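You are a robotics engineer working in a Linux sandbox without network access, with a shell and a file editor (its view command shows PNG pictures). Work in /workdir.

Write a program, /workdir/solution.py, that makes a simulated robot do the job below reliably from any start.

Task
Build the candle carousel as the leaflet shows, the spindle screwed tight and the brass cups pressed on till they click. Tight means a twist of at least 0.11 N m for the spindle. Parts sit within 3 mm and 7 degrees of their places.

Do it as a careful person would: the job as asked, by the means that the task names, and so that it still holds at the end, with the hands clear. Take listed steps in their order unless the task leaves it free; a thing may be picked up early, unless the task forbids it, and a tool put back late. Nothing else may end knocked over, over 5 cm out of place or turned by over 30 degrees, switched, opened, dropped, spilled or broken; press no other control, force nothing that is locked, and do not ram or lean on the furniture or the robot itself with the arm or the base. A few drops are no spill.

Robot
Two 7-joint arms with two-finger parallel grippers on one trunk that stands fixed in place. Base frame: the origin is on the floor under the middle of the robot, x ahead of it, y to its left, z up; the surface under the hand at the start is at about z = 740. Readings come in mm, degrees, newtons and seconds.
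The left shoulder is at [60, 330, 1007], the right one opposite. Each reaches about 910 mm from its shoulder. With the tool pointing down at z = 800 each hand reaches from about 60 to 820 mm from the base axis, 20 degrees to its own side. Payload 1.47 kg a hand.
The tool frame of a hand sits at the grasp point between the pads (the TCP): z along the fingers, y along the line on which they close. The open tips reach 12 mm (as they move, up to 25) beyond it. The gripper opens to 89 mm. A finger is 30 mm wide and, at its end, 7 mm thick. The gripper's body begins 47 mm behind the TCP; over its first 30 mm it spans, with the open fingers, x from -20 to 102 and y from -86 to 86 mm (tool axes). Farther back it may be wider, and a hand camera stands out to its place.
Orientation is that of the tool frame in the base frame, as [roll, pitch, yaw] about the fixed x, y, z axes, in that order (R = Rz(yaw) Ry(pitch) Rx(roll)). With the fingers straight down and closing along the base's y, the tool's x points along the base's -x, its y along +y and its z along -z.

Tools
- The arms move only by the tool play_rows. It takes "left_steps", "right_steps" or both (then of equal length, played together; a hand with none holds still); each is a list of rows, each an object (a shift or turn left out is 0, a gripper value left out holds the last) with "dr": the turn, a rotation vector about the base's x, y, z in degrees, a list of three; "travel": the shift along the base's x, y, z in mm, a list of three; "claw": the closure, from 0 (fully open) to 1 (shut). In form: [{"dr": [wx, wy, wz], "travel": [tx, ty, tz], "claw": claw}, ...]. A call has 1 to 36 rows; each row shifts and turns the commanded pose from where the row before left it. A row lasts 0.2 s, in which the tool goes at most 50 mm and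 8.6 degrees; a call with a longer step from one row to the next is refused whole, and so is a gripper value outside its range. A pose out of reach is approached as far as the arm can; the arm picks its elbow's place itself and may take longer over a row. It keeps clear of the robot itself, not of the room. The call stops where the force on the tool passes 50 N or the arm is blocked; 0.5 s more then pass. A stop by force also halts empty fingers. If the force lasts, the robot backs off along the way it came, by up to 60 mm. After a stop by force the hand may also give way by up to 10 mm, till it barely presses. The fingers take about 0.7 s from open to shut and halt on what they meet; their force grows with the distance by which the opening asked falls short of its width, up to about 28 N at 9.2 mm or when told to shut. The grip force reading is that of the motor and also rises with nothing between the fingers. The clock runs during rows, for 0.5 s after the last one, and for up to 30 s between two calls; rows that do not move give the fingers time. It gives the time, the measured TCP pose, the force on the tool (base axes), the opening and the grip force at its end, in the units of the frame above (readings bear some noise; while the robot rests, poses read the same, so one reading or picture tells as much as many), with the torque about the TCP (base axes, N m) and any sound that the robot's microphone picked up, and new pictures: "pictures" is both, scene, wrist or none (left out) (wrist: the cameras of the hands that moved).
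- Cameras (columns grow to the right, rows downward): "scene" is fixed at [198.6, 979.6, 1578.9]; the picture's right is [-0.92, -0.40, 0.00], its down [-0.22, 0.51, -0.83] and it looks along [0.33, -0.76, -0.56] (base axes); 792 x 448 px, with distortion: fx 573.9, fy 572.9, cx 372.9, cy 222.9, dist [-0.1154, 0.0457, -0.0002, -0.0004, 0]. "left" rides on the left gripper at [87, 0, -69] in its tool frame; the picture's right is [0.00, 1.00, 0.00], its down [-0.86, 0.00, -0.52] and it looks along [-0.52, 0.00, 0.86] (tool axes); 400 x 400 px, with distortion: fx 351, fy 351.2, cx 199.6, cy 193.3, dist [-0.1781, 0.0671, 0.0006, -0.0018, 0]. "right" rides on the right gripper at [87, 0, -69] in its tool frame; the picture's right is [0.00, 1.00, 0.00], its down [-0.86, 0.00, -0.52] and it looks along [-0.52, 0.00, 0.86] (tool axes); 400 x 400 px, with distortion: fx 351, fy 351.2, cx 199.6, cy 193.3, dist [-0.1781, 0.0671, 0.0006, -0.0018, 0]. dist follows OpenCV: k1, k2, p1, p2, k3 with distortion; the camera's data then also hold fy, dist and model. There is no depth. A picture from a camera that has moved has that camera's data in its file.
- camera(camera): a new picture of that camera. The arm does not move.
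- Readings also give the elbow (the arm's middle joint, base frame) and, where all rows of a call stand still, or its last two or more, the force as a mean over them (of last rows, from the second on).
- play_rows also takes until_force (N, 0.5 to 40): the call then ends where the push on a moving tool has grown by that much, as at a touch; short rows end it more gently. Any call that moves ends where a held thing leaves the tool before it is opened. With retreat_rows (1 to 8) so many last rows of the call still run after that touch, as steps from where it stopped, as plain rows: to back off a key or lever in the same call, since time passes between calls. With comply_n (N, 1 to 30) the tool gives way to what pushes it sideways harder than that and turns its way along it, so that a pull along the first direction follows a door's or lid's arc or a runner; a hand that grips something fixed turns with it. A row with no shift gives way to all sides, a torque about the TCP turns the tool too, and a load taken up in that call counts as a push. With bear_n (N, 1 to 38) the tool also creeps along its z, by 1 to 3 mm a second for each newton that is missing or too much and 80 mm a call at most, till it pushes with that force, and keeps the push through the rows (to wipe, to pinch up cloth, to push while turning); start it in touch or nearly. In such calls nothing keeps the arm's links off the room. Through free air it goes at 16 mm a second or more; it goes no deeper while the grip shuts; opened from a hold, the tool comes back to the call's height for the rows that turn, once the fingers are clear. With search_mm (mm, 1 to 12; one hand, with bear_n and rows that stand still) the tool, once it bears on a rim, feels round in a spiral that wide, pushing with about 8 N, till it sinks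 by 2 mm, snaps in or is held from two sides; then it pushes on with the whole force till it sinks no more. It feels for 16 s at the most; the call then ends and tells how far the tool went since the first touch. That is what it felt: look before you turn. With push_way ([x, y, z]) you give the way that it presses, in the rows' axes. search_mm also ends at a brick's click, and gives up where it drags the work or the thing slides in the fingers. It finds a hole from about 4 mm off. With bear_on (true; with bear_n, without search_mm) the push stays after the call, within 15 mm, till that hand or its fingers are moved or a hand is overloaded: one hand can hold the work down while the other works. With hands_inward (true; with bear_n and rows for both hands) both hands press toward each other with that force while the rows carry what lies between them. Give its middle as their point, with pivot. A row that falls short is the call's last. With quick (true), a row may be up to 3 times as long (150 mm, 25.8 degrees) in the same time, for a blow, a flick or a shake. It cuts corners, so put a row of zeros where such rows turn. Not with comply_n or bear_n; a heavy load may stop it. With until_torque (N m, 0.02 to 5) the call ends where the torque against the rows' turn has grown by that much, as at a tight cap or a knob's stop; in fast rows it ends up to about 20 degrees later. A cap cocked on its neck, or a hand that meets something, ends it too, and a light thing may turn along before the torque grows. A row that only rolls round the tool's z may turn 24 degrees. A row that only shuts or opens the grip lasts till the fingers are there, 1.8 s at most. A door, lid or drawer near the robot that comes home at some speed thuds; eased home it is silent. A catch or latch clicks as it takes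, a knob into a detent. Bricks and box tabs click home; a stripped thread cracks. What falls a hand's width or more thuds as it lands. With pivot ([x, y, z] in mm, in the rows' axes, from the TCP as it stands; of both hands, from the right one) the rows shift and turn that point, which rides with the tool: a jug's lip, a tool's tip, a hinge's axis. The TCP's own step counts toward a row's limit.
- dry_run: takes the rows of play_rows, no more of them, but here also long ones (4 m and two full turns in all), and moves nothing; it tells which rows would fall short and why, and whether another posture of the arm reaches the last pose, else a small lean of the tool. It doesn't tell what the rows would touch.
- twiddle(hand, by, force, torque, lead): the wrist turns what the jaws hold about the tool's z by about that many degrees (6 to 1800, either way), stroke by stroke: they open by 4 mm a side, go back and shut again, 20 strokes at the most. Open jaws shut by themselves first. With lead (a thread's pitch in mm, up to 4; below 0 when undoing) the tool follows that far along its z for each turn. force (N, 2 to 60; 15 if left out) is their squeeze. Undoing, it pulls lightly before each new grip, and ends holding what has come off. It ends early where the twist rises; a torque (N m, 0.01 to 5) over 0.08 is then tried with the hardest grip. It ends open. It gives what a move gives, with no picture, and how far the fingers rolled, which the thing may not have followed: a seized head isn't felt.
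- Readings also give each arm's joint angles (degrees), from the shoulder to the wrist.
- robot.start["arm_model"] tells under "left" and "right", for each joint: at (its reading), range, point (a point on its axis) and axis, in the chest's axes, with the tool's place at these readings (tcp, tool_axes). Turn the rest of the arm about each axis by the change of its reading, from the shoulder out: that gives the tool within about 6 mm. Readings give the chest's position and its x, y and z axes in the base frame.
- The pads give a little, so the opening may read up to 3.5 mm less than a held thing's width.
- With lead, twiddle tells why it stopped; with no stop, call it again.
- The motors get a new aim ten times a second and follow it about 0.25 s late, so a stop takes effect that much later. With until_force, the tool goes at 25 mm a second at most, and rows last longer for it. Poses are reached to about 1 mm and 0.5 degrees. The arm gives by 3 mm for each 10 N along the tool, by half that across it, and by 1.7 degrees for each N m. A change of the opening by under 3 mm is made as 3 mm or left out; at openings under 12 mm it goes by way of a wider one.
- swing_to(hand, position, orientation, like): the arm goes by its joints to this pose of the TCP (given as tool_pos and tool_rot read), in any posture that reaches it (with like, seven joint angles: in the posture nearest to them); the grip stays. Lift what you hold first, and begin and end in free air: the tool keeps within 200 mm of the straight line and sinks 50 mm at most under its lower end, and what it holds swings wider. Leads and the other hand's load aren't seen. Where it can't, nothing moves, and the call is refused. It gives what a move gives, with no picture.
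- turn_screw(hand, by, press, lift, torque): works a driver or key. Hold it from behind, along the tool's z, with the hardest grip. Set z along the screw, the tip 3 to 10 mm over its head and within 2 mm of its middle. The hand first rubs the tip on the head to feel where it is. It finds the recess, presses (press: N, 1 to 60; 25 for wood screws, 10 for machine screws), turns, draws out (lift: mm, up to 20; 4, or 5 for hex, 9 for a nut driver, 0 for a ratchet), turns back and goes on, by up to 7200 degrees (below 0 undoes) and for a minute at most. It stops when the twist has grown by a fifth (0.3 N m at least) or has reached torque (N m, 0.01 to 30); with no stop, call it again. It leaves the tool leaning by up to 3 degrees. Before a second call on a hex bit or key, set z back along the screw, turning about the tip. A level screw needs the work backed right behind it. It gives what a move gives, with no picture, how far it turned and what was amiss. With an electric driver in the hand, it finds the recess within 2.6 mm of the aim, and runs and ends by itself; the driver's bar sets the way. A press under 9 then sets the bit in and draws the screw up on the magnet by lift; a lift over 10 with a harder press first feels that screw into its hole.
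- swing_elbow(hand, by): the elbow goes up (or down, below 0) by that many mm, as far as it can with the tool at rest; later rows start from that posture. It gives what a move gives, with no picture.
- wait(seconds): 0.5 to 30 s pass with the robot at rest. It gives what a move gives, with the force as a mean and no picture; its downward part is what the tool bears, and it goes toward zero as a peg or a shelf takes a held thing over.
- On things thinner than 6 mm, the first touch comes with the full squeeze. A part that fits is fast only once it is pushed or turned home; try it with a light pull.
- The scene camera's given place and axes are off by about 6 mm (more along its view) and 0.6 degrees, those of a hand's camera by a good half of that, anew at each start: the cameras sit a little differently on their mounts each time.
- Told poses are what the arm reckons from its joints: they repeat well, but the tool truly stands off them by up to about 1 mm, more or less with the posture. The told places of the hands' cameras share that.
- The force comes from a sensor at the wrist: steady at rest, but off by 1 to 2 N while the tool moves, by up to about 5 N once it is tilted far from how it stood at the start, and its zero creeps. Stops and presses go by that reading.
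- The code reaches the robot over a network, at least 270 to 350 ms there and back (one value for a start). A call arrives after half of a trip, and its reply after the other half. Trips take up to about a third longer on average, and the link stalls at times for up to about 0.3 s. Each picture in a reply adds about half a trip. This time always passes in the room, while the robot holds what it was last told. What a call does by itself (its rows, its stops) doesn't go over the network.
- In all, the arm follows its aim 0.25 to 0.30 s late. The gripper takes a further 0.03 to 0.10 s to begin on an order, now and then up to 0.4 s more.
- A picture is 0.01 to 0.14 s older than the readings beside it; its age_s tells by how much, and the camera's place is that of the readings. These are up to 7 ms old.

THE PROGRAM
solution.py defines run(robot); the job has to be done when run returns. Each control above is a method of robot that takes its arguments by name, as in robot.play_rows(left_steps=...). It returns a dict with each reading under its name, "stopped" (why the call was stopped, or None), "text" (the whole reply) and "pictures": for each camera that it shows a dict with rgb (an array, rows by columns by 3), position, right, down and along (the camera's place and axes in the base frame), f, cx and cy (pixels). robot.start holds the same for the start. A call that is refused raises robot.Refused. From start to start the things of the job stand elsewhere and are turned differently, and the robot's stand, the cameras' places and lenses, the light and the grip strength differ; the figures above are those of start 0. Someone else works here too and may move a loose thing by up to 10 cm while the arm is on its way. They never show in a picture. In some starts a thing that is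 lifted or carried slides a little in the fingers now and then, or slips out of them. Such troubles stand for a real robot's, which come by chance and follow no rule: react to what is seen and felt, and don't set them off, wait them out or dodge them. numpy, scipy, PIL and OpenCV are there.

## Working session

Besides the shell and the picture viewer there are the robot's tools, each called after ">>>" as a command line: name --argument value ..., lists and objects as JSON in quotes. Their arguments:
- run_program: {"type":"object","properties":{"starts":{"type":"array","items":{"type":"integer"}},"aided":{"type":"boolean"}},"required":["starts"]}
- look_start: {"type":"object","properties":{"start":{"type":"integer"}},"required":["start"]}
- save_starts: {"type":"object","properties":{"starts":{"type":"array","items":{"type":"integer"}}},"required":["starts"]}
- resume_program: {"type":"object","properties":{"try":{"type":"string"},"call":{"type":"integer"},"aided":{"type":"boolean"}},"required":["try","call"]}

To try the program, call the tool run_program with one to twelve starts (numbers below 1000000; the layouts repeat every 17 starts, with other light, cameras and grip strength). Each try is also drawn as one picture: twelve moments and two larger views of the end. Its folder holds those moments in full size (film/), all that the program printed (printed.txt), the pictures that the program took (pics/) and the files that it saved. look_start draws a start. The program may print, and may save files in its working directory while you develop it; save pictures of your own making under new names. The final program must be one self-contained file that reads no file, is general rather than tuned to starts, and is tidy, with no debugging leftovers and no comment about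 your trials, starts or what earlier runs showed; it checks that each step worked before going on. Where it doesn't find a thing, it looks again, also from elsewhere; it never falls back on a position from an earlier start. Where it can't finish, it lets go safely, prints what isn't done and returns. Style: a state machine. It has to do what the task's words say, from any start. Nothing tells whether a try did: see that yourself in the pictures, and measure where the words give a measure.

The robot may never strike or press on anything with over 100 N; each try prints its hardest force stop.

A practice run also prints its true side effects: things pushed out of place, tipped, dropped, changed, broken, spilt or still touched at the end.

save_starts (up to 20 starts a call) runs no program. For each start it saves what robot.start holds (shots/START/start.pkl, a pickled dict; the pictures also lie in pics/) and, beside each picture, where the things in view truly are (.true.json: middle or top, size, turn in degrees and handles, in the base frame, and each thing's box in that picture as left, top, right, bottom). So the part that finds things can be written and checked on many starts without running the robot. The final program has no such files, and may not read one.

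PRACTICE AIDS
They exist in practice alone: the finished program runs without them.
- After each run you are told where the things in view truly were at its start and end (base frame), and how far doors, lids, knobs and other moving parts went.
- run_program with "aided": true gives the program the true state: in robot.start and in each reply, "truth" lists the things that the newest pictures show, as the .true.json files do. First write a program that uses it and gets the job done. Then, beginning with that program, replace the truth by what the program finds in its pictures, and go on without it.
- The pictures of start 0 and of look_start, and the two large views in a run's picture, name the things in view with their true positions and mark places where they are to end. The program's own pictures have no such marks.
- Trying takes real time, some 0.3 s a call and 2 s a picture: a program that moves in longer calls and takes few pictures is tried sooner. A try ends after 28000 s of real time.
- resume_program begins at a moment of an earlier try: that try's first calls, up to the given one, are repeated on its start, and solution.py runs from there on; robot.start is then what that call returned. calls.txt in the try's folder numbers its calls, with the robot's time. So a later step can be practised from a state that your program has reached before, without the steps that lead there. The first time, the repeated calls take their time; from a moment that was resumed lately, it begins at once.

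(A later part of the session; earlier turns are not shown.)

```bash
cd /workdir/dev; cat m6_job.py
```

```text
# ---------------------------------------------------------------- the job, as a state machine

HOVER, THREAD = 14.0, 6.0
PATIENCE, MOST_STATES = 70, 700


class Job:
    """Each state is a method that does its part, checks it, and returns the next state."""

    def __init__(self, robot):
        self.cell = Cell(robot)
        self.eyes = Eyes(self.cell)
        self.thing = self.seat = None
        self.views, self.spots, self.setbacks, self.doubtful = [], [], [], []
        self.surveys = self.effort = self.to_turn = 0
        self.base_placed = self.tight = self.inspected = False

    def run(self, state):
        for _ in range(MOST_STATES):
            if not state or self.effort > PATIENCE:
                break
            dbg_state(self, state)
            self.effort += 1
            try:
                state = state()
            except (Trouble, ArithmeticError, LookupError, ValueError) as trouble:
                dbg("TROUBLE", __import__("traceback").format_exc(-2))
                print(f"{state.__name__}: {trouble}")
                state = self.recover
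        self.finish()

    @property
    def base(self):
        return self.cell.all_of(BASE)[0]

    def mounted(self, kind):
        return [thing for thing in self.cell.all_of(kind) if thing.host]

    def open_seats(self):
        """The kind of part and the seats (host, offset) of the leaflet's first unfinished step."""
        hubs = self.mounted(HUB)
        steps = [(SPINDLE, [(self.base, pose(EZ * BASE_TOP))]),
                 (CUP, [(self.base, pose(stud)) for stud in STUDS]),
                 (CANDLE, [(cup, pose(EZ * CUP_FLOOR)) for cup in self.mounted(CUP)]),
                 (HUB, [(spindle, pose(EZ * HUB_SEAT)) for spindle in self.mounted(SPINDLE)]),
                 (VANE, [(hub, slot) for hub in hubs for slot in SLOTS[0::2]]),
                 (VANE, [(hub, slot) for hub in hubs for slot in SLOTS[1::2]])]
        for kind, seats in steps:
            seats = [(host, offset) for host, offset in seats
                     if not any(t.host is host and norm(t.offset[:3, 3] - offset[:3, 3]) < 12 for t in self.mounted(kind))]
            if seats:
                return kind, seats
        return None, []

    def base_spots(self):
        """Places for the base as (cost, pose): in reach of both hands, with room round it, above all to the vanes."""
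        base, cell = self.base, self.cell
        grid = np.r_[np.mgrid[370:600:15, -150:240:15, TABLE:TABLE + 1].reshape(3, -1).T, [base.pose[:3, 3]]]
        costs = sum(0.004 * np.maximum(0, norm(grid[:, :2] - shoulder[:2]) - 560) ** 2 for shoulder in SHOULDER.values())
        costs += 6 * (norm(grid - base.pose[:3, 3]) > 1) + 0.002 * np.maximum(0, 400 - grid[:, 0]) ** 2
        for cloud, wanted in [(t.cloud, 230 if t.kind is VANE else 140) for t in cell.things if t is not base] + [(cell.room.cloud, 120)]:
            gap = cKDTree(cloud[:, :2]).query(grid[:, :2])[0]
            costs += 0.002 * np.maximum(0, wanted - gap) ** 2 + 1000 * (gap < 97)
        return [(costs[k], pose(grid[k], base.pose[:3, :3])) for k in np.argsort(costs)[:6]]

    def planner(self):
        if self.thing.kind is BASE:
            return Planner(self.cell, self.thing, self.spots)
        return Planner(self.cell, self.thing, [(0, host.pose @ offset) for host, offset in self.open_seats()[1]])

    # ---- getting to know the workplace

    def orient(self):
        cell = self.cell
        views = [cell.view_of(name, picture) for name, picture in cell.reading["pictures"].items()]
        elsewhere = [200, 320, 60]
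        while not self.eyes.find_room(views):
            if not elsewhere:
                raise Trouble("the racks are not to be seen")
            views += self.eyes.look_at("left", [640, elsewhere.pop(0), TABLE], (430,), (56, 48), lambda sight: abs(heading(sight)))
        return self.survey

    def survey(self):
        cell = self.cell
        if any(thing.hand for thing in cell.things):
            return self.put_down
        self.views = self.eyes.survey((0, 40, -40)[self.surveys % 3])
        self.surveys += 1
        if not cell.things:
            cell.things = [Thing(CANDLE, cell.room.pose @ pose(hole)) for hole in Room.HOLES]
        self.eyes.take_stock(self.views, np.array([600, 0]), 900)
        if not cell.all_of(BASE):
            raise Trouble("the base is not to be seen")
        cell.floor = TABLE + 55
        return self.calibrate if cell.doubt > 1 else self.choose

    def calibrate(self):
        cell = self.cell
        self.eyes.calibrate(self.base)
        for view in self.views:
            view.place(cell.mounts[view.name])
            view.doubt = 1.5
        racks = Body(Room.RACKS, cell.room.pose, LEVEL)
        fit([racks], self.views, cell.shapes()[:-1])
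        dbg("room", racks.pose[:3, 3], heading(racks.pose[:, 0]), racks.support, racks.count)
        if racks.good(0.5, 60):
            cell.room = Room(racks.pose)
        self.eyes.take_stock(self.views, np.array([600, 0]), 900)
        return self.choose

    # ---- fetching a part

    def choose(self):
        cell = self.cell
        if any(thing.hand for thing in cell.things):
            return self.bring
        if not self.base_placed:
            self.spots, self.thing = self.base_spots(), self.base
            dbg("base spots", [(c, T[:2, 3]) for c, T in self.spots[:3]])
            if norm(self.spots[0][1][:3, 3] - self.base.pose[:3, 3]) > 1:
                return self.locate
            self.base_placed = True
        if self.doubtful:
            self.thing = self.doubtful.pop(0)
            return self.check_seat if self.thing.host else self.choose
        if self.mounted(SPINDLE) and not self.tight:
            return self.screw_in if self.to_turn > 0 else self.tighten
        kind, seats = self.open_seats()
        if not kind:
            return None if self.inspected else self.inspect
        loose = [thing for thing in cell.all_of(kind) if thing.loose]
        if not loose:
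            return self.survey
        self.thing = min(loose, key=lambda thing: norm(thing.spot - self.base.spot) + 300 * len(self.failed_on(thing)))
        return self.locate

    def failed_on(self, thing):
        return [grasp for spot, grasp in self.setbacks if norm(spot - thing.spot) < 25]

    def locate(self):
        kind, spot = self.thing.kind, self.thing.spot
        self.views = self.eyes.look_twice(marks_of(self.thing), (230, 280) if kind.reach < 80 else (290, 250), [self.thing])
        seen = [thing for thing in self.eyes.take_stock(self.views, spot, 150) if thing.kind is kind]
        if not seen:
            return self.survey
        self.thing = min(seen, key=lambda thing: norm(thing.spot - spot))
        return self.pick if norm(self.thing.spot - spot) < 40 else self.locate

    def pick(self):
        cell, thing = self.cell, self.thing
        stance = self.planner().pick(self.failed_on(thing))
        self.setbacks.append((thing.spot, stance and stance.grasp))
        if not stance or len(self.failed_on(thing)) % 4 == 0:
            return self.tug
        hand, grasp, self.inspected = stance.hand, stance.grasp, False
        dbg("pick", hand, thing.kind.grasps.index(grasp), stance.cost, stance.q, stance.tool[:3, 2])
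        cell.park(OTHER[hand])
        cell.set_opening(hand, grasp.opening)
        cell.go(hand, stance.back)
        view = cell.look(hand)
        evidence = [Evidence(view, cell.shapes([thing]))]
        body = self.eyes.refit(thing, self.views + [view], evidence, view)
        dbg("  before", body.support, body.count, body.match, apart(body.pose, thing.pose))
        part = like(thing.kind, body.pose, stance.part)
        if not body.good() or body.match < 0.4 or norm(put(part, thing.kind.anchor) - thing.spot) > 5 or apart(part, stance.part)[1] > 15:
            return self.locate
        cell.close_on(hand, grasp, part @ grasp.tool)
        thing.rest, thing.hand, thing.grasp, self.seat = part[:3, :3], hand, grasp, self.seat_under(thing)
        thing.in_hand = grasp.in_hand if not np.allclose(grasp.in_hand @ grasp.tool, np.eye(4)) else inv(cell.tool(hand)) @ part
        if self.seat:
            return self.mount
        dbg("  slide", stance.slide)
        if stance.slide.any():
            cell.move(hand, shifted(cell.tool(hand), stance.slide + EZ * 2), 4)
        cell.move(hand, shifted(cell.tool(hand), EZ * 25), 5)
        return self.bring

    def tug(self):
        """With no proper grasp to be had, pinch the part anyhow and pull it to a better place."""
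        cell, thing = self.cell, self.thing
        stance = self.planner().tug()
        if not stance:
            raise Trouble(f"there is no getting at a {thing.kind.name} as it lies")
        hand = stance.hand
        dbg("tug", hand, stance.cost, stance.grasp.width, stance.slide, stance.tool[:3, 3], stance.tool[:3, 2], stance.q)
        cell.park(OTHER[hand])
        cell.set_opening(hand, stance.grasp.opening)
        cell.go(hand, stance.back)
        cell.reach_in(hand, stance.grasp, stance.tool)
        dbg("  pinched", cell.opening(hand), cell.force(hand))
        cell.glide(hand, shifted(cell.tool(hand), EZ * 3))
        cell.glide(hand, shifted(cell.tool(hand), stance.slide), 5, until_force=8)
        dbg("  tugged", cell.tool(hand)[:3, 3] - stance.tool[:3, 3], cell.opening(hand), cell.force(hand))
        if cell.opening(hand) > 0.6:
            thing.pose = shifted(thing.pose, (cell.tool(hand) - stance.tool)[:3, 3] * [1, 1, 0])
        else:
            cell.unrest += 1
        cell.disengage(hand)
        return self.choose

    def seat_under(self, thing):
        """The open seat that a part has entered part of the way, if any."""
        kind, seats = self.open_seats()
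        for host, offset in seats if thing.kind is kind else ():
            seat = host.pose @ offset
            foot = put(inv(seat) @ thing.pose, kind.foot) - kind.foot
            if norm(foot[:2]) < 4 and abs(foot[2]) < kind.depth - 2 and apart(like(kind, thing.pose, seat), seat)[1] < 10:
                return host, offset
        return None

    def hand_over(self):
        cell, thing, giver = self.cell, self.thing, self.thing.hand
        meeting = self.planner().meeting()
        if not meeting:
            return self.put_down
        taker, grasp = OTHER[giver], meeting.onward.grasp
        dbg("meeting", meeting.cost, meeting.tool[:3, 3], meeting.tool[:3, 2], meeting.onward.tool[:3, 2], meeting.q, meeting.onward.q)
        cell.park(taker)
        cell.go(giver, meeting.q)
        planned = meeting.onward.tool @ grasp.in_hand
        wish = lambda sight: 0.01 * (angle(sight, meeting.onward.tool[:3, 2]) - 70) ** 2
        views = [cell.look(giver)] + self.eyes.look_at(taker, marks_of(thing), (240, 290), STEEP + (20, 5), wish, [thing])
        self.eyes.measure_held(thing, views, views[0])
        tool = like(thing.kind, thing.pose, planned) @ grasp.tool
        back = follow(taker, meeting.onward.back, drawn_back(tool))
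        if back is None or not self.hands_fit(giver, grasp, tool):
            return self.hand_over
        cell.set_opening(taker, grasp.opening)
        cell.go(taker, back, False)
        views.append(cell.look(taker))
        body = self.eyes.held_body(thing, views, views[-1])
        part = like(thing.kind, body.pose, planned)
        if not self.hands_fit(giver, grasp, part @ grasp.tool):
            return self.hand_over
        cell.close_on(taker, grasp, part @ grasp.tool)
        thing.hand, thing.grasp, thing.in_hand = taker, grasp, inv(cell.tool(taker)) @ part
        cell.disengage(giver)
        return self.bring

    def hands_fit(self, giver, grasp, tool):
        return box_gap(grasp.boxes, put(inv(tool) @ self.cell.tool(giver), box_points(self.thing.grasp.boxes))) > 4

    def put_down(self):
        """Lay the held part on a free spot: upright if it can stand, or else as it lay before."""
        cell, thing, hand = self.cell, self.thing, self.thing.hand
        stance = self.planner().resting(hand, thing.grasp, thing.in_hand, [thing.rest, *thing.kind.rests[::25]])
        if not stance:
            raise Trouble(f"no place to lay the {thing.kind.name} down")
        self.set_down(stance)
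        return self.locate

    def set_down(self, stance):
        cell, hand = self.cell, self.thing.hand
        above = follow(hand, stance.q, shifted(stance.tool, EZ * HOVER))
        cell.go(hand, stance.q if above is None else above)
        cell.glide(hand, shifted(stance.tool, EZ * -3), 2, until_force=4)
        dbg("  lowered", cell.tool(hand)[2, 3] - stance.tool[2, 3], cell.force(hand))
        self.thing.hand = None
        cell.disengage(hand)

    # ---- mounting it

    def bring(self):
        cell, thing, hand = self.cell, self.thing, self.thing.hand
        planner = self.planner()
        stance = thing.grasp.fitting and planner.placing(hand, thing.grasp, thing.in_hand, planner.goals, cell.joints(hand))
        if not stance:
            return self.hand_over
        dbg("bring", stance.cost, stance.q, stance.tool[:3, 2])
        if thing.kind is BASE:
            self.set_down(stance)
            self.base_placed = True
            return self.inspect
        above = follow(hand, stance.q, shifted(stance.tool, EZ * (thing.kind.depth + HOVER + 22 * (thing.kind is VANE))))
        if above is None:
            return self.hand_over
        cell.park(OTHER[hand])
        cell.go(hand, above)
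        self.seat = min(self.open_seats()[1], key=lambda seat: norm((seat[0].pose @ seat[1] - stance.part)[:3, 3]))
        return self.aim

    def goal_tool(self, height=0.0):
        """The tool's pose with the held part at a height over its seat."""
        host, offset = self.seat
        return like(self.thing.kind, host.pose @ offset @ pose(EZ * height), self.thing.pose) @ inv(self.thing.in_hand)

    def aim(self):
        """Bring the part's foot square over its seat, by the hand's own camera and the other's from the side."""
        cell, thing, hand, host = self.cell, self.thing, self.thing.hand, self.seat[0]
        foot = put(host.pose @ self.seat[1], thing.kind.foot) + EZ * thing.kind.depth
        marks = foot + np.outer((26, 18, 8, 0, -4), EZ)
        own = cell.tool(hand)[:3, :3] @ LENS[:3, 2]
        wish = lambda sight: 25 * (unit(sight[:2]) @ unit(own[:2])) ** 2
        side = self.eyes.look_at(OTHER[hand], marks, (230, 280), SHALLOW, wish, [thing, host])
        if not side:
            raise Trouble(f"the {OTHER[hand]} camera gets no view of the seat")
        for leeway in (1, 1, 1.3, 1.7, 2.5):
            views = [cell.look(hand)] + (side or [cell.look(OTHER[hand])])
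            side = []
            if not self.eyes.measure_held(thing, views, views[0], host):
                raise Trouble(f"the {host.kind.name} doesn't show below the {thing.kind.name}")
            hover = self.goal_tool(thing.kind.depth + HOVER)
            miss, twist = put(hover @ thing.in_hand, thing.kind.foot) - put(thing.pose, thing.kind.foot), apart(hover, cell.tool(hand))[1]
            dbg("  aim", miss, twist)
            if norm(miss[:2]) > 15 or twist > 12:
                return self.bring
            cell.move(hand, hover, 4, 0.3)
            dbg("  moved", (cell.tool(hand) - hover)[:3, 3])
            if norm(miss) < 1.5 * leeway and twist < max(1.5, 80 / thing.kind.reach) * leeway:
                cell.move(hand, self.goal_tool(thing.kind.depth + 5), 4, 0.3)
                return self.mount
        raise Trouble(f"the {thing.kind.name} doesn't come to rest over its seat")

    def height(self):
        """How far the held part is above its seat."""
        return (self.cell.tool(self.thing.hand) - self.goal_tool())[2, 3]

    def mount(self):
        cell, thing, hand, kind = self.cell, self.thing, self.thing.hand, self.thing.kind
        zero, cell.sounds = cell.force(hand), []
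        stop = cell.glide(hand, self.goal_tool(-6), 2, until_force=4)
        dbg("  touch", bool(stop), self.height(), cell.force(hand), zero)
        clearance = {SPINDLE: THREAD + 2.5, CUP: 4.0}.get(kind, 3.5)
        if self.height() > max(clearance, kind.depth - 6):
            cell.play(hand, [{}] * 2, bear_n=6, search_mm=4, push_way=[0, 0, -1])
            dbg("  search", self.height(), cell.force(hand), cell.reading["text"][:400])
        if kind is SPINDLE:
            home = self.height() < clearance and self.catch_thread()
        elif kind is CUP:
            home = self.push(zero, (10, 16, 22, 28, 34, 39, 43, 46, 48, 48) if self.height() < clearance else ())
        else:
            self.push(zero, (5, 8) if self.height() > 0.5 else ())
            home = self.height() < clearance
        if not home:
            cell.move(hand, self.goal_tool(kind.depth + HOVER), 4)
            raise Trouble(f"the {kind.name} doesn't go home")
        if kind is VANE and len(self.mounted(VANE)) == KIT[VANE] - 1:
            hub = self.seat[0]
            self.eyes.reseat(hub, turned(hub.pose, align(hub.pose[:3, 2], EZ), put(hub.pose, EZ * HUB.depth)))
            cell.glide(hand, self.goal_tool(), 1)
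        thing.hand, (thing.host, thing.offset) = None, self.seat
        self.effort, cell.unrest, self.setbacks, self.doubtful = 0, 0, [], [thing]
        cell.disengage(hand)
        views = [cell.look(h) for h in HANDS]
        dbg("  truth", [(t["name"], t["centre"], t["tilt"]) for t in cell.reading.get("truth", []) if norm(np.array(t["centre"])[:2] - self.base.spot[:2]) < 130])
        if kind is not VANE:
            self.eyes.track_base(self.base, views)
        if kind is CUP or self.eyes.sits(thing, views):
            self.doubtful = []
        return self.choose

    def push(self, zero, forces):
        """Press the part down harder and harder till it clicks, and ease off again. Tells whether it clicked."""
        cell, hand = self.cell, self.thing.hand
        clicked = False
        for force in forces:
            cell.press(hand, force, zero)
            dbg("  press", force, self.height(), cell.force(hand) - zero, np.array(cell.reading[hand + "_ft_torque"]))
            clicked = any("snap" in sound or "click" in sound for sound in cell.sounds)
            if clicked:
                break
        for _ in range(4):
            if cell.press(hand, 0, zero) < 4:
                break
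        return clicked

    def catch_thread(self):
        """Turn the spindle back as far as the wrist goes, then forward, pressing lightly."""
        cell, hand = self.cell, self.thing.hand
        pivot = (self.thing.pose - cell.tool(hand))[:3, 3].tolist()
        back = round((cell.joints(hand)[6] * MIRROR[hand][6] + 120) / 8)
        for rows in ([{"dr": [0, 0, 8]}] * back, [{"dr": [0, 0, -8]}] * 31):
            stop = cell.play(hand, rows, bear_n=4, pivot=pivot)
            dbg("  thread", stop, self.height(), cell.force(hand), cell.joints(hand))
        self.to_turn = 360 * THREAD
        return True

    # ---- screwing the spindle down

    def grip_collar(self):
        """Take the spindle's collar from above with the handier hand; returns the hand and its pose."""
        cell, spindle = self.cell, self.mounted(SPINDLE)[0]
        grasp, lift = next(g for g in SPINDLE.grasps if g.fitting), EZ * (BASE_TOP + 2)
        middle, before = np.array([0, 0, 0, 120, 0, 70, 0]), self.base.pose[:3, 3]
        planner = Planner(cell, spindle, [(0, shifted(self.base.pose, lift))])
        stance = min(filter(None, (planner.placing(h, grasp, grasp.in_hand, planner.goals, middle) for h in HANDS)), key=lambda s: s.cost)
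        hand = stance.hand
        cell.park(OTHER[hand])
        cell.set_opening(hand, grasp.opening)
        cell.go(hand, stance.back)
        view = cell.look(hand)
        if not self.eyes.track_base(self.base, [view], view) or norm(self.base.pose[:3, 3] - before) > 20:
            raise Trouble("the base is not where it was")
        tool = shifted(stance.tool, self.base.pose[:3, 3] - before)
        dbg("  collar", hand, stance.q, tool[:3, 3] - stance.tool[:3, 3])
        cell.close_on(hand, grasp, tool)
        return hand, tool

    def screw_in(self):
        cell = self.cell
        hand, tool = self.grip_collar()
        while self.to_turn > 30:
            reply = cell.call("twiddle", hand=hand, by=min(self.to_turn, 720), force=15, lead=1.0)
            self.to_turn -= max(90, reply["fingers rolled"])
            dbg("  twiddle", self.to_turn, reply["stopped"], cell.tool(hand)[:3, 3] - tool[:3, 3])
            axes = cell.tool(hand)[:3, :3]
            cell.move(hand, pose(tool[:3, 3], align(axes[:, 2], -EZ) @ axes), 5, 0.5)
        self.to_turn = 0
        cell.disengage(hand)
        return self.tighten

    def tighten(self):
        """Turn on in small steps, bearing down so that the base holds, till the wrist reads enough twist."""
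        cell = self.cell
        hand, _ = self.grip_collar()
        zero, twists = cell.reading[hand + "_ft_torque"][2], []
        while not self.tight and len(twists) < 24:
            cell.play(hand, [{"dr": [0, 0, -1.2]}] * 4, bear_n=13 + min(len(twists) // 2, 6))
            twists.append(cell.reading[hand + "_ft_torque"][2] - zero)
            self.tight = len(twists) > 1 and min(twists[-2:]) > 0.165
        dbg("  twists", zero, twists)
        self.to_turn = 0 if self.tight else 500
        cell.disengage(hand)
        return self.inspect

    # ---- checking the work, and getting out of trouble

    def inspect(self):
        """Look the carousel over; parts that don't clearly sit in their places get a closer look."""
        parts = [thing for thing in self.cell.things if thing.host]
        marks = np.concatenate([marks_of(thing)[::3] for thing in parts] + [marks_of(self.base)])
        tall = self.mounted(HUB)
        views = self.eyes.look_twice(marks, (380, 430) if tall else (290, 340), parts + [self.base], SIDEWAYS if tall else STEEP)
        if not self.eyes.track_base(self.base, views):
            return self.survey
        fast = [CUP] + [SPINDLE] * self.tight
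        self.doubtful = [thing for thing in parts if thing.kind not in fast and not self.eyes.sits(thing, views)]
        self.inspected = True
        return self.choose

    def check_seat(self):
        thing = self.thing
        self.views = self.eyes.look_twice(marks_of(thing), (230, 280), [thing], SIDEWAYS)
        if self.eyes.sits(thing, self.views):
            return self.choose
        body, off, twist = self.eyes.seated_body(thing, self.views, LOOSE)
        if body.good(0.7, 30) and body.match > 0.5 and (off > 3.5 or twist > 7) and thing.kind is not SPINDLE:
            if not any(other.host is thing for other in self.cell.things):
                print(f"a {thing.kind.name} sits {off:.0f} mm and {twist:.0f} degrees off: it is set anew")
                thing.host, thing.pose = None, body.pose
                return self.pick
        elif body.match < 0.1 and body.in_sight > 100:
            print(f"a {thing.kind.name} is missing from its place")
            for other in [other for other in self.cell.things if other.host is thing] + [thing]:
                other.lose()
            return self.locate
        return self.choose

    def recover(self):
        cell = self.cell
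        cell.unrest += 1
        for hand in HANDS:
            if cell.load(hand):
                cell.set_opening(hand, 0)
            else:
                cell.disengage(hand)
        if not cell.room:
            return self.orient
        return self.inspect if cell.all_of(BASE) and cell.doubt <= 1 else self.survey

    def finish(self):
        """Empty and clear the hands, and say what isn't done."""
        cell = self.cell
        for hand in HANDS:
            with contextlib.suppress(Trouble):
                if cell.load(hand):
                    self.put_down()
            with contextlib.suppress(Trouble):
                cell.disengage(hand)
        for hand in HANDS:
            with contextlib.suppress(Trouble):
                cell.park(hand)
        undone = [f"{count - len(self.mounted(kind))} {kind.name}(s) not mounted" for kind, count in KIT.items()
                  if kind is not BASE and len(self.mounted(kind)) < count] + ["spindle not tight"] * (not self.tight)
        print("Not done: " + ", ".join(undone) if undone else "The carousel is built.")


def run(robot):
    job = Job(robot)
    job.run(job.orient)
```

```bash
cd /workdir/dev; cat m0_head.py m3_arm.py m4_cell.py
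```

```text
"""Builds the candle carousel: base, spindle, cups, candles, hub and six vanes, in the leaflet's order."""
import contextlib
import copy
import heapq
import itertools
import math

import cv2
import numpy as np
from scipy.sparse.csgraph import dijkstra
from scipy.spatial import ConvexHull, cKDTree
from scipy.spatial.transform import Rotation

# ---------------------------------------------------------------- geometry

EX, EY, EZ = np.eye(3)
TABLE = 740.0
HANDS = ("left", "right")
OTHER = {"left": "right", "right": "left"}
DOWN = np.diag([-1.0, 1.0, -1.0])


def norm(v, axis=-1):
    return np.linalg.norm(v, axis=axis)


def unit(v):
    v = np.asarray(v, float)
    return v / np.maximum(norm(v), 1e-9)[..., None]


def turn(vector):
    """Rotation matrix of a rotation vector in degrees."""
    return Rotation.from_rotvec(np.asarray(vector, float), degrees=True).as_matrix()


def turn_of(matrix):
    return Rotation.from_matrix(matrix).as_rotvec(degrees=True)


def rot_about(axis, degrees):
    a, i, j = np.radians(degrees), (axis + 1) % 3, (axis + 2) % 3
    R = np.zeros(np.shape(a) + (3, 3))
    R[..., axis, axis], R[..., i, i], R[..., j, j], R[..., j, i], R[..., i, j] = 1, np.cos(a), np.cos(a), np.sin(a), -np.sin(a)
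    return R


def rot_y(degrees):
    return rot_about(1, degrees)


def rot_z(degrees):
    return rot_about(2, degrees)


def angle(a, b):
    return np.degrees(np.arccos(np.clip((unit(a) * unit(b)).sum(-1), -1, 1)))


def heading(v):
    return math.degrees(math.atan2(v[1], v[0]))


def wrap(degrees, period=360):
    return (degrees + period / 2) % period - period / 2


def align(a, b):
    """Smallest rotation that takes direction a to direction b."""
    axis = np.cross(a, b)
    if norm(axis) < 1e-9:
        axis = np.cross(a, [0.3, 0.5, 0.8])
    return turn(unit(axis) * angle(a, b))


def pose(position=(0, 0, 0), rotation=None):
    T = np.eye(4)
    T[:3, 3] = position
    if rotation is not None:
        T[:3, :3] = rotation
    return T


def inv(T):
    return np.linalg.inv(T)


def put(T, points):
    return np.asarray(points, float) @ T[:3, :3].T + T[:3, 3]


def shifted(T, by):
    return pose(by) @ T


def turned(T, rotation, about):
    return pose(about - rotation @ about, rotation) @ T


def apart(A, B):
    """Distance (mm) and turn (degrees) between two poses."""
    return norm(A[:3, 3] - B[:3, 3]), norm(turn_of(A[:3, :3] @ B[:3, :3].T))


# ---------------------------------------------------------------- the arms

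SHOULDER = {"left": np.array([60.0, 330, 1007]), "right": np.array([60.0, -330, 1007])}
MIRROR = {"left": np.array([-1.0, 1, -1, 1, -1, 1, -1]), "right": np.ones(7)}
LOW, HIGH = np.array([[-175.0, -116, -175, 12, -175, -95, -175], [175, 118, 175, 170, 175, 178, 175]])
UPPER, FORE, WRIST = np.array([[52.5, 0, 293], [-77.5, 0, 342.5], [-76, 0, 246.8]])
PARKED = {"left": np.array([-20.0, -38, 0, 132, 0, 86, 0]), "right": np.array([-6.0, -44, 3, 131, 2, 92, 0])}
JOINT_AXES, BENT_BACK = (2, 1, 2, 1, 2, 1, 2), 10
# Each link as capsules in its own frame: link, one end, other end, radius.
CAPSULES = [(0, (0, 0, -260), (0, 0, -130), 60), (0, (0, 0, -110), (0, 0, 0), 48),
            (1, (0, -5, 0), (0, 95, 0), 48), (1, (0, 95, 0), (0, 90, 80), 42), (1, (0, 90, 80), (0, 0, 110), 44),
            (1, (0, 0, 110), (0, 0, 200), 46), (2, (-52, 0, -110), (-52, 0, -15), 46), (2, (-52, 0, -60), (0, 0, 0), 46),
            (2, (0, 5, 0), (0, -88, 0), 45), (3, (0, -88, 0), (-65, -85, 85), 38), (3, (-65, -85, 85), (-77, 0, 100), 42),
            (3, (-77, 0, 100), (-77, 0, 190), 42), (4, (0, 0, -160), (0, -60, -80), 36), (4, (0, -60, -80), (0, -68, 0), 32),
            (4, (0, -65, 0), (0, 25, 0), 40), (5, (0, 15, 0), (-76, 0, -10), 42), (5, (-76, 0, -10), (-76, 0, 70), 42)]
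BALLS = np.array([(link, *centre, radius) for link, a, b, radius in CAPSULES
                  for centre in np.linspace(a, b, int(math.dist(a, b) / 40) + 2)])

LINK_SOLIDS = {hand: [[Solid((np.array([a, b])[:, None] + radius * directions(14)).reshape(-1, 3) * [1, MIRROR[hand][0], 1], GREY, False)
                       for link, a, b, radius in CAPSULES if link == k] for k in range(6)] for hand in HANDS}
WALL_MARGIN = np.array([0, -10, 16, 16, 8, 0, 0])
NO_END = np.zeros((0, 4))
TRUNK = box((-300, 130), (-190, 190), (0, 1500))


def hand_balls(opening, load=()):
    """Balls (x, y, z, radius) in the tool frame that hold the hand and the points of its load."""
    y, tip = opening / 2, tip_reach(opening)
    balls = [(-45, 0, -102, 32), (92, 0, -82, 34), (58, 0, -108, 26)]
    for s in (-1, 1):
        balls += [(0, s * 26, -74, 44), (0, s * 20, -130, 48), (0, s * (y + 5), tip - 14, 21),
                  (0, s * (y + 10), tip - 45, 24), (0, s * (36 + 0.75 * y), -58 - 0.4 * y, 28)]
    load = np.reshape(load, (-1, 3))
    load = load[np.unique((load / 10).round(), axis=0, return_index=True)[1]]
    return np.r_[balls, np.c_[load, np.full(len(load), 6)]]


def links(hand, Q):
    """Origins and axes of the seven links for rows of joint angles; the last is the tool."""
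    Q = np.atleast_2d(Q) * MIRROR[hand] + [0, 0, 0, 0, 0, 0, 180]
    axes = list(itertools.accumulate((rot_about(axis, Q[:, k]) for k, axis in enumerate(JOINT_AXES)), np.matmul))
    shoulder = np.tile(SHOULDER[hand], (len(Q), 1))
    elbow = shoulder + axes[2] @ UPPER
    wrist = elbow + axes[3] @ FORE
    return np.stack([shoulder, shoulder, elbow, elbow, wrist, wrist, wrist + axes[5] @ WRIST], 1), np.stack(axes, 1)


def tool_at(hand, q):
    origins, axes = links(hand, q)
    return pose(origins[0, 6], axes[0, 6])


def balls_at(hand, Q, end):
    """Centres (for each row of joint angles), radii and links of the balls that hold an arm with its end."""
    origins, axes = links(hand, Q)
    balls = np.r_[BALLS * [1, 1, MIRROR[hand][0], 1, 1], np.c_[np.full(len(end), 6), end]]
    link = balls[:, 0].astype(int)
    return origins[:, link] + np.einsum("nkij,kj->nki", axes[:, link], balls[:, 1:4]), balls[:, 4], link


def postures(hand, T):
    """Joint angles that give a tool pose, for a range of angles of the last joint."""
    q7 = np.arange(-170.0, 171, 2)
    R = T[:3, :3] @ rot_z(-q7 - 180)
    d = np.einsum("nij,ni->nj", R, T[:3, 3] - SHOULDER[hand] - R @ WRIST)
    with np.errstate(invalid="ignore"):
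        bend = np.arccos(((d * d).sum(1) - UPPER @ UPPER - FORE @ FORE) / (2 * norm(UPPER) * norm(FORE)))
        q4 = np.degrees(bend + math.atan2(*UPPER[::2]) - math.atan2(*FORE[::2]))
        v = rot_y(-q4) @ UPPER + FORE
        q5 = np.degrees(np.arcsin(-d[:, 1] / v[:, 0]))
    rows = np.flatnonzero(np.isfinite(q5))
    q5 = np.r_[q5[rows], 180 - q5[rows]]
    R, d, v, q4, q7 = (x[np.tile(rows, 2)] for x in (R, d, v, q4, q7))
    q6 = np.degrees(np.arctan2(v[:, 0] * np.cos(np.radians(q5)), v[:, 2]) - np.arctan2(d[:, 0], d[:, 2]))
    U = R @ rot_y(-q6) @ rot_z(-q5) @ rot_y(-q4)
    q1, q2, q3 = np.degrees([np.arctan2(U[:, 1, 2], U[:, 0, 2]), np.arccos(U[:, 2, 2].clip(-1, 1)), np.arctan2(U[:, 2, 1], -U[:, 2, 0])])
    Q = wrap(np.r_[np.c_[q1, q2, q3, q4, q5, q6, q7], np.c_[q1 + 180, -q2, q3 + 180, q4, q5, q6, q7]] * MIRROR[hand])
    return Q[slack(Q) > 5]


def slack(Q):
    return np.minimum(Q - LOW, HIGH - Q).min(-1)


def strain(Q):
    """Cost of postures: near joint limits, stretched out, twisted, leaning back or with the wrist bent backward."""
    near_limits = (np.maximum(0, 28 - np.minimum(Q - LOW, HIGH - Q)) ** 2).sum(-1)
    odd = (np.maximum(0, abs(Q[..., :3] - [25, 30, 0]) - [55, 75, 35]) ** 2).sum(-1)
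    backward = 4 * (Q[..., 5] < BENT_BACK) + 0.1 * np.maximum(0, BENT_BACK - Q[..., 5])
    return 0.04 * near_limits + 0.008 * odd + backward + 0.06 * abs(Q[..., 2]) + 0.03 * abs(Q[..., 4]) + 0.1 * np.maximum(0, Q[..., 1])


def steps_between(a, b):
    """Postures that split a swing into pieces which the robot takes as meant: short ones where the wrist bends back."""
    longest = [20] * 6 + [40] if min(a[5], b[5]) < BENT_BACK else [70] * 6 + [150]
    if (abs(b - a) <= longest).all():
        return [b]
    return steps_between(a, (a + b) / 2) + steps_between((a + b) / 2, b)


def follow(hand, q, T):
    """The posture that a straight move from q to a tool pose ends in, or None if the arm can't make it."""
    for _ in range(60):
        origins, axes = (x[0] for x in links(hand, q))
        error = np.r_[T[:3, 3] - origins[6], 3 * turn_of(T[:3, :3] @ axes[6].T)]
        if norm(error) < 0.3:
            return q
        spins = axes[range(7), :, JOINT_AXES] * MIRROR[hand][:, None]
        jacobian = np.c_[np.radians(np.cross(spins, origins[6] - origins[[0, 0, 0, 2, 4, 4, 6]])), 3 * spins].T
        step = jacobian.T @ np.linalg.solve(jacobian @ jacobian.T + 0.01 * np.eye(6), error * min(1, 40 / norm(error)))
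        q = q + step
        if slack(q) < 2 or abs(step).max() > 45:
            break
    return None


class Surroundings:
    """What an arm has to keep off: table, room, a cloud of things, itself and the other arm's balls."""

    def __init__(self, hand, room, cloud, other, floor, whim):
        self.hand, self.room, self.cloud, self.floor, self.whim = hand, room, cloud, floor, whim
        self.tree, self.other = cKDTree(cloud), other

    def beside(self, other):
        """The same surroundings with the other arm elsewhere."""
        around = copy.copy(self)
        around.other = other
        return around

    def gaps(self, Q, end, floor=TABLE):
        """For each posture the least clearance of the arm with the balls at its end."""
        centres, radii, link = balls_at(self.hand, Q, end)
        moving = centres[:, link > 0]
        gap = np.minimum(self.tree.query(moving, distance_upper_bound=130)[0], moving[..., 2] - floor)
        gap = np.minimum(gap, TRUNK.distance(moving) + 100 * (link[link > 0] < 4))
        if self.room:
            gap = np.minimum(gap, self.room.gap(moving) - WALL_MARGIN[link[link > 0]])
        gap = (gap - radii[link > 0]).min(1)
        forearm = np.r_[(link[:len(BALLS)] < 4) | (BALLS[:, 3] < -70), np.zeros(len(end), bool)]
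        pairs = [(link == 6, centres[:, forearm], radii[forearm] - 10), (link >= 4, centres[:, link < 2], radii[link < 2] - 10),
                 (link > 1, self.other[0], self.other[1])]
        for own, others, sizes in pairs:
            own_centres = centres[:, own]
            squares = ((own_centres ** 2).sum(2)[:, :, None] + (others ** 2).sum(2)[:, None]
                       - 2 * own_centres @ others.transpose(0, 2, 1))
            gap = np.minimum(gap, (np.sqrt(abs(squares)) - radii[own, None] - sizes).min((1, 2), initial=999))
        return gap

    def hand_gap(self, T, boxes):
        """Clearance of the hand's boxes from things and room, and from the table."""
        near = self.cloud[self.tree.query_ball_point(put(T, (20, 0, -70)), 150)]
        points = put(T, box_corners(boxes))
        return min(box_gap(boxes, put(inv(T), near)), self.room.gap(points).min()), points[:, 2].min() - TABLE

    def free_air(self, q, end, rising=12):
        """The nearest posture straight above q, or else aslant, from which the arm can swing freely; or None."""
        T, least = tool_at(self.hand, q), min(self.gaps(q, end)[0] - 6, 2)
        for slant in [EZ, unit(EZ + 0.6 * unit([430 - T[0, 3], -T[1, 3], 0])), -T[:3, 2], *directions(40)[:rising]]:
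            raised = q
            for lift in range(15, 230, 15):
                if raised is None or self.gaps(raised, end)[0] < least:
                    break
                if self.gaps(raised, end, self.floor)[0] > 12:
                    return raised
                raised = follow(self.hand, raised, shifted(T, lift * slant))
        return None

    def passable(self, a, b, end, margin):
        Q = np.linspace(a, b, int(abs(a - b).max() / 3) + 2)
        return all(self.gaps(part, end, self.floor).min() > margin for part in (Q[2::5], Q) if len(part))

    def route(self, a, b, end, wanted=21):
        """Postures that lead from a to b with the joints moving evenly from each to the next, or None."""
        margin = min(wanted, self.gaps(np.array([a, b]), end, self.floor).min() - 4)
        if self.passable(a, b, end, margin):
            return [a, b]
        rng = np.random.default_rng(3)
        nodes = a + rng.uniform(0, 1, (700, 1)) * (b - a) + rng.normal(0, 1, (700, 7)) * rng.choice([8, 18, 40], (700, 1))
        nodes[:200] = rng.choice([a, b], 200) + rng.normal(0, 12, (200, 7))
        nodes[200:400, :4] = rng.uniform([-30, -60, -30, 50], [70, 20, 30, 140], (200, 4))
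        nodes = nodes[slack(nodes) > 8]
        raised = [follow(self.hand, q, shifted(tool_at(self.hand, q), EZ * lift)) for q in (a, b) for lift in (40, 90, 150)]
        nodes = np.r_[[PARKED[self.hand]] + [q for q in raised if q is not None], rng.permutation(nodes)]
        nodes = np.r_[[a, b], nodes[self.gaps(nodes, end, self.floor) > wanted + 4][:150]]
        tips = links(self.hand, nodes)[0][:, 6]
        cost = norm(nodes[:, None] - nodes) + 0.3 * norm(tips[:, None] - tips) + 20
        cost += cost ** 2 / 400 + 3 * strain(nodes) + 0.02 * np.maximum(0, 70 - self.gaps(nodes, end)) ** 2
        cost[0, 1] = cost[1, 0] = 0
        checked = set()
        for _ in range(250):
            before = dijkstra(cost, indices=0, return_predecessors=True)[1]
            chain = [1]
            while chain[0] > 0:
                chain.insert(0, before[chain[0]])
            if chain[0] < 0:
                break
            for i, j in zip(chain, chain[1:]):
                if (i, j) not in checked and not self.passable(nodes[i], nodes[j], end, margin if min(i, j) < 2 else wanted):
                    cost[i, j] = cost[j, i] = 0
                    break
                checked.add((i, j))
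            else:
                return list(nodes[chain])
        return self.route(a, b, end, 9) if wanted > 9 else None
# ---------------------------------------------------------------- the robot among the things

DRAW_BACK = 55


def drawn_back(T, by=DRAW_BACK):
    return T @ pose((0, 0, -by))


class Trouble(Exception):
    """A step did not go as it should."""


class Refusal(Trouble):
    """The robot would not take a call, and nothing moved."""


class NoWay(Trouble):
    """No free way leads to a posture."""


class Thing:
    """One part: loose, held in a hand, or mounted on a host."""

    def __init__(self, kind, T):
        self.kind, self.pose = kind, T
        self.hand = self.grasp = self.in_hand = self.rest = self.host = self.offset = None

    @property
    def loose(self):
        return not self.hand and not self.host

    @property
    def spot(self):
        return put(self.pose, self.kind.anchor)

    @property
    def cloud(self):
        return put(self.pose, self.kind.cloud)

    def lose(self):
        """It is no longer where it was: the table below is the first place to look."""
        self.hand = self.host = None
        self.pose = shifted(self.pose, EZ * (TABLE - self.cloud[:, 2].min()))


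class Cell:
    """The robot's controls and readings, with what it knows of the room and the things in it."""

    def __init__(self, robot):
        self.robot, self.reading = robot, dict(robot.start)
        self.room, self.things, self.floor = None, [], TABLE + 170
        self.mounts, self.doubt, self.whites = {hand: np.eye(4) for hand in HANDS}, 5.0, {}
        self.engaged, self.sounds, self.unrest, self.rng = {}, [], 0, np.random.default_rng(5)

    def call(self, control, **arguments):
        try:
            reply = getattr(self.robot, control)(**arguments)
        except self.robot.Refused as refusal:
            raise Refusal(f"{control} was refused: {refusal}") from refusal
        self.reading.update(reply)
        self.sounds += [line for line in reply["text"].splitlines() if line.startswith("heard")]
        self.update_poses()
        for thing in self.things:
            if thing.hand and self.opening(thing.hand) < 0.3 * thing.grasp.width:
                thing.lose()
                raise Trouble(f"the {thing.kind.name} has slipped out of the fingers")
        return reply

    def update_poses(self):
        for thing in self.things:
            if thing.hand:
                thing.pose = self.tool(thing.hand) @ thing.in_hand
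            elif thing.host:
                thing.pose = thing.host.pose @ thing.offset

    def tool(self, hand):
        axes = Rotation.from_euler("xyz", self.reading[hand + "_tool_rot"], degrees=True).as_matrix()
        return pose(self.reading[hand + "_tool_pos"], axes)

    def joints(self, hand):
        return np.array(self.reading[hand + "_joint angles"], float)

    def opening(self, hand):
        return max(0.0, self.reading[hand + "_opening"])

    def force(self, hand):
        return np.array(self.reading[hand + "_contact_force"], float)

    def load(self, hand):
        return next((thing for thing in self.things if thing.hand == hand), None)

    def all_of(self, kind):
        return [thing for thing in self.things if thing.kind is kind]

    def end(self, hand):
        load = self.load(hand)
        return hand_balls(self.opening(hand), put(load.in_hand, load.kind.cloud) if load else ())

    def whim(self):
        """A random cost that grows with each trouble, so that a plan that failed isn't chosen again and again."""
        return self.rng.uniform(0, 5 * min(self.unrest, 4))

    def surroundings(self, hand, without=(), parked=False):
        """The obstacles of an arm, with the other arm as it stands or as it would stand parked."""
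        other = OTHER[hand]
        clouds = [thing.cloud for thing in self.things if not thing.hand and thing not in without]
        cloud = np.concatenate(clouds + [self.room.cloud if self.room else np.zeros((1, 3))])
        q, end = (PARKED[other], hand_balls(89)) if parked else (self.joints(other), self.end(other))
        centres, radii, _ = balls_at(other, q, end)
        return Surroundings(hand, self.room, cloud, (centres, radii + 7), self.floor, self.whim)

    def shapes(self, without=()):
        return [(t.kind.solids, t.pose) for t in self.things if t not in without] + (self.room.screens() if self.room else [])

    def arm_shapes(self, hand):
        origins, axes = links(hand, self.joints(hand))
        shapes = [(solids, pose(origins[0, k], axes[0, k])) for k, solids in enumerate(LINK_SOLIDS[hand])]
        return shapes + [(hand_solids(self.opening(hand)) + LENS_BOX, self.tool(hand))]

    def view_of(self, camera, picture):
        screens = [shape for hand in HANDS if hand != camera for shape in self.arm_shapes(hand)]
        if camera in HANDS:
            screens.append((hand_solids(self.opening(camera)), self.tool(camera)))
        doubt = self.doubt if camera in HANDS else 7.0
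        return View(picture, camera, screens, doubt, self.mounts.get(camera), self.whites.get(camera))

    def look(self, camera):
        return self.view_of(camera, self.call("camera", camera=camera)["pictures"][camera])

    def play(self, hand, rows, **options):
        """Play rows with one hand; returns why it stopped early, or None."""
        for start in range(0, len(rows), 36):
            stop = self.call("play_rows", **{hand + "_steps": rows[start:start + 36]}, **options)["stopped"]
            if stop:
                return stop
        return None

    def glide(self, hand, T, pace=25.0, **options):
        """Straight move to a tool pose at 'pace' mm a row; returns why it stopped early, or None."""
        now = self.tool(hand)
        shift, spin = T[:3, 3] - now[:3, 3], turn_of(T[:3, :3] @ now[:3, :3].T)
        count = math.ceil(max(norm(shift) / pace, norm(spin) / 5, 1))
        return self.play(hand, [{"travel": (shift / count).tolist(), "dr": (spin / count).tolist()}] * count, **options)

    def move(self, hand, T, pace=25.0, within=2.0, **options):
        """Straight move that has to arrive."""
        for leeway in (1, 1, 1.3, 1.7, 2.2):
            if max(apart(T, self.tool(hand))) < within * leeway:
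                return
            stop = self.glide(hand, T, pace, **options)
            if stop:
                raise Trouble(f"the {hand} hand was stopped: {stop}")
        if apart(T, self.tool(hand))[0] > 4:
            raise Trouble(f"the {hand} hand falls short of its aim")

    def press(self, hand, push, zero):
        """One step toward an upward force on the tool and none sideways; the arm gives most along the fingers."""
        along, lack = self.tool(hand)[:3, 2], EZ * push - (self.force(hand) - zero)
        self.play(hand, [{"travel": (-0.15 * lack - 0.22 * along * (along @ lack)).tolist()}])
        return self.force(hand)[2] - zero[2]

    def set_opening(self, hand, opening):
        if opening == 0 or abs(opening - self.opening(hand)) > 2:
            self.play(hand, [{"claw": float(np.clip(1 - opening / 89, 0, 1))}])

    def reach_in(self, hand, grasp, tool):
        """Go in along the fingers and shut them."""
        self.move(hand, drawn_back(tool, 35), within=0.6)
        self.engaged[hand] = grasp.opening
        self.glide(hand, tool, 5, until_force=8)
        dbg("  in", (inv(tool) @ self.tool(hand))[:3, 3], self.force(hand))
        if apart(tool, self.tool(hand))[0] > 3:
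            raise Trouble(f"the {hand} hand met something on its way in")
        self.set_opening(hand, 0)

    def close_on(self, hand, grasp, tool):
        """Take a grasp, and check the width between the pads."""
        self.reach_in(hand, grasp, tool)
        dbg("  shut", self.reading[hand + "_opening"], grasp.width, self.reading[hand + "_grip_force"], self.force(hand))
        leeway = 2.5 + 0.4 * max(0, grasp.opening - grasp.width - 12)
        if not max(grasp.width - 4.5, 0.3 * grasp.width) < self.opening(hand) < grasp.width + leeway:
            raise Trouble(f"the {hand} hand shut to {self.opening(hand):.0f} mm on a width of {grasp.width} mm")

    def disengage(self, hand):
        """Open the fingers as they were before the grasp, and draw them back."""
        if hand in self.engaged:
            self.set_opening(hand, self.engaged.pop(hand))
            self.move(hand, drawn_back(self.tool(hand)), 12)

    def swing(self, hand, q, splits=2):
        """Go by the joints into a posture, in halves if that is refused. Tells whether the arm is in that posture."""
        T = tool_at(hand, q)
        orientation = Rotation.from_matrix(T[:3, :3]).as_euler("xyz", degrees=True).tolist()
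        try:
            stop = self.call("swing_to", hand=hand, position=T[:3, 3].tolist(), orientation=orientation, like=q.tolist())["stopped"]
        except Refusal:
            if not splits:
                raise
            return self.swing(hand, (self.joints(hand) + q) / 2, splits - 1) and self.swing(hand, q, splits - 1)
        if stop:
            raise Trouble(f"the {hand} arm was stopped: {stop}")
        return norm(links(hand, q)[0] - links(hand, self.joints(hand))[0]).max() < 50

    def go(self, hand, q, make_way=True):
        """Rise into free air, swing over and come down into a posture. The other arm is parked if need be."""
        for _ in range(3):
            end, around = self.end(hand), self.surroundings(hand)
            start, goal = around.free_air(self.joints(hand), end, 28), around.free_air(q, end)
            route = None if start is None or goal is None else around.route(start, goal, end)
            if route:
                self.move(hand, tool_at(hand, start))
                if all(self.swing(hand, step) for a, b in zip(route, route[1:]) for step in steps_between(a, b)):
                    return self.move(hand, tool_at(hand, q))
            elif make_way:
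                make_way = False
                self.go(OTHER[hand], PARKED[OTHER[hand]], False)
            else:
                break
        raise NoWay(f"no free way for the {hand} arm")

    def park(self, hand):
        if abs(self.joints(hand) - PARKED[hand]).max() > 12:
            self.go(hand, PARKED[hand])
```

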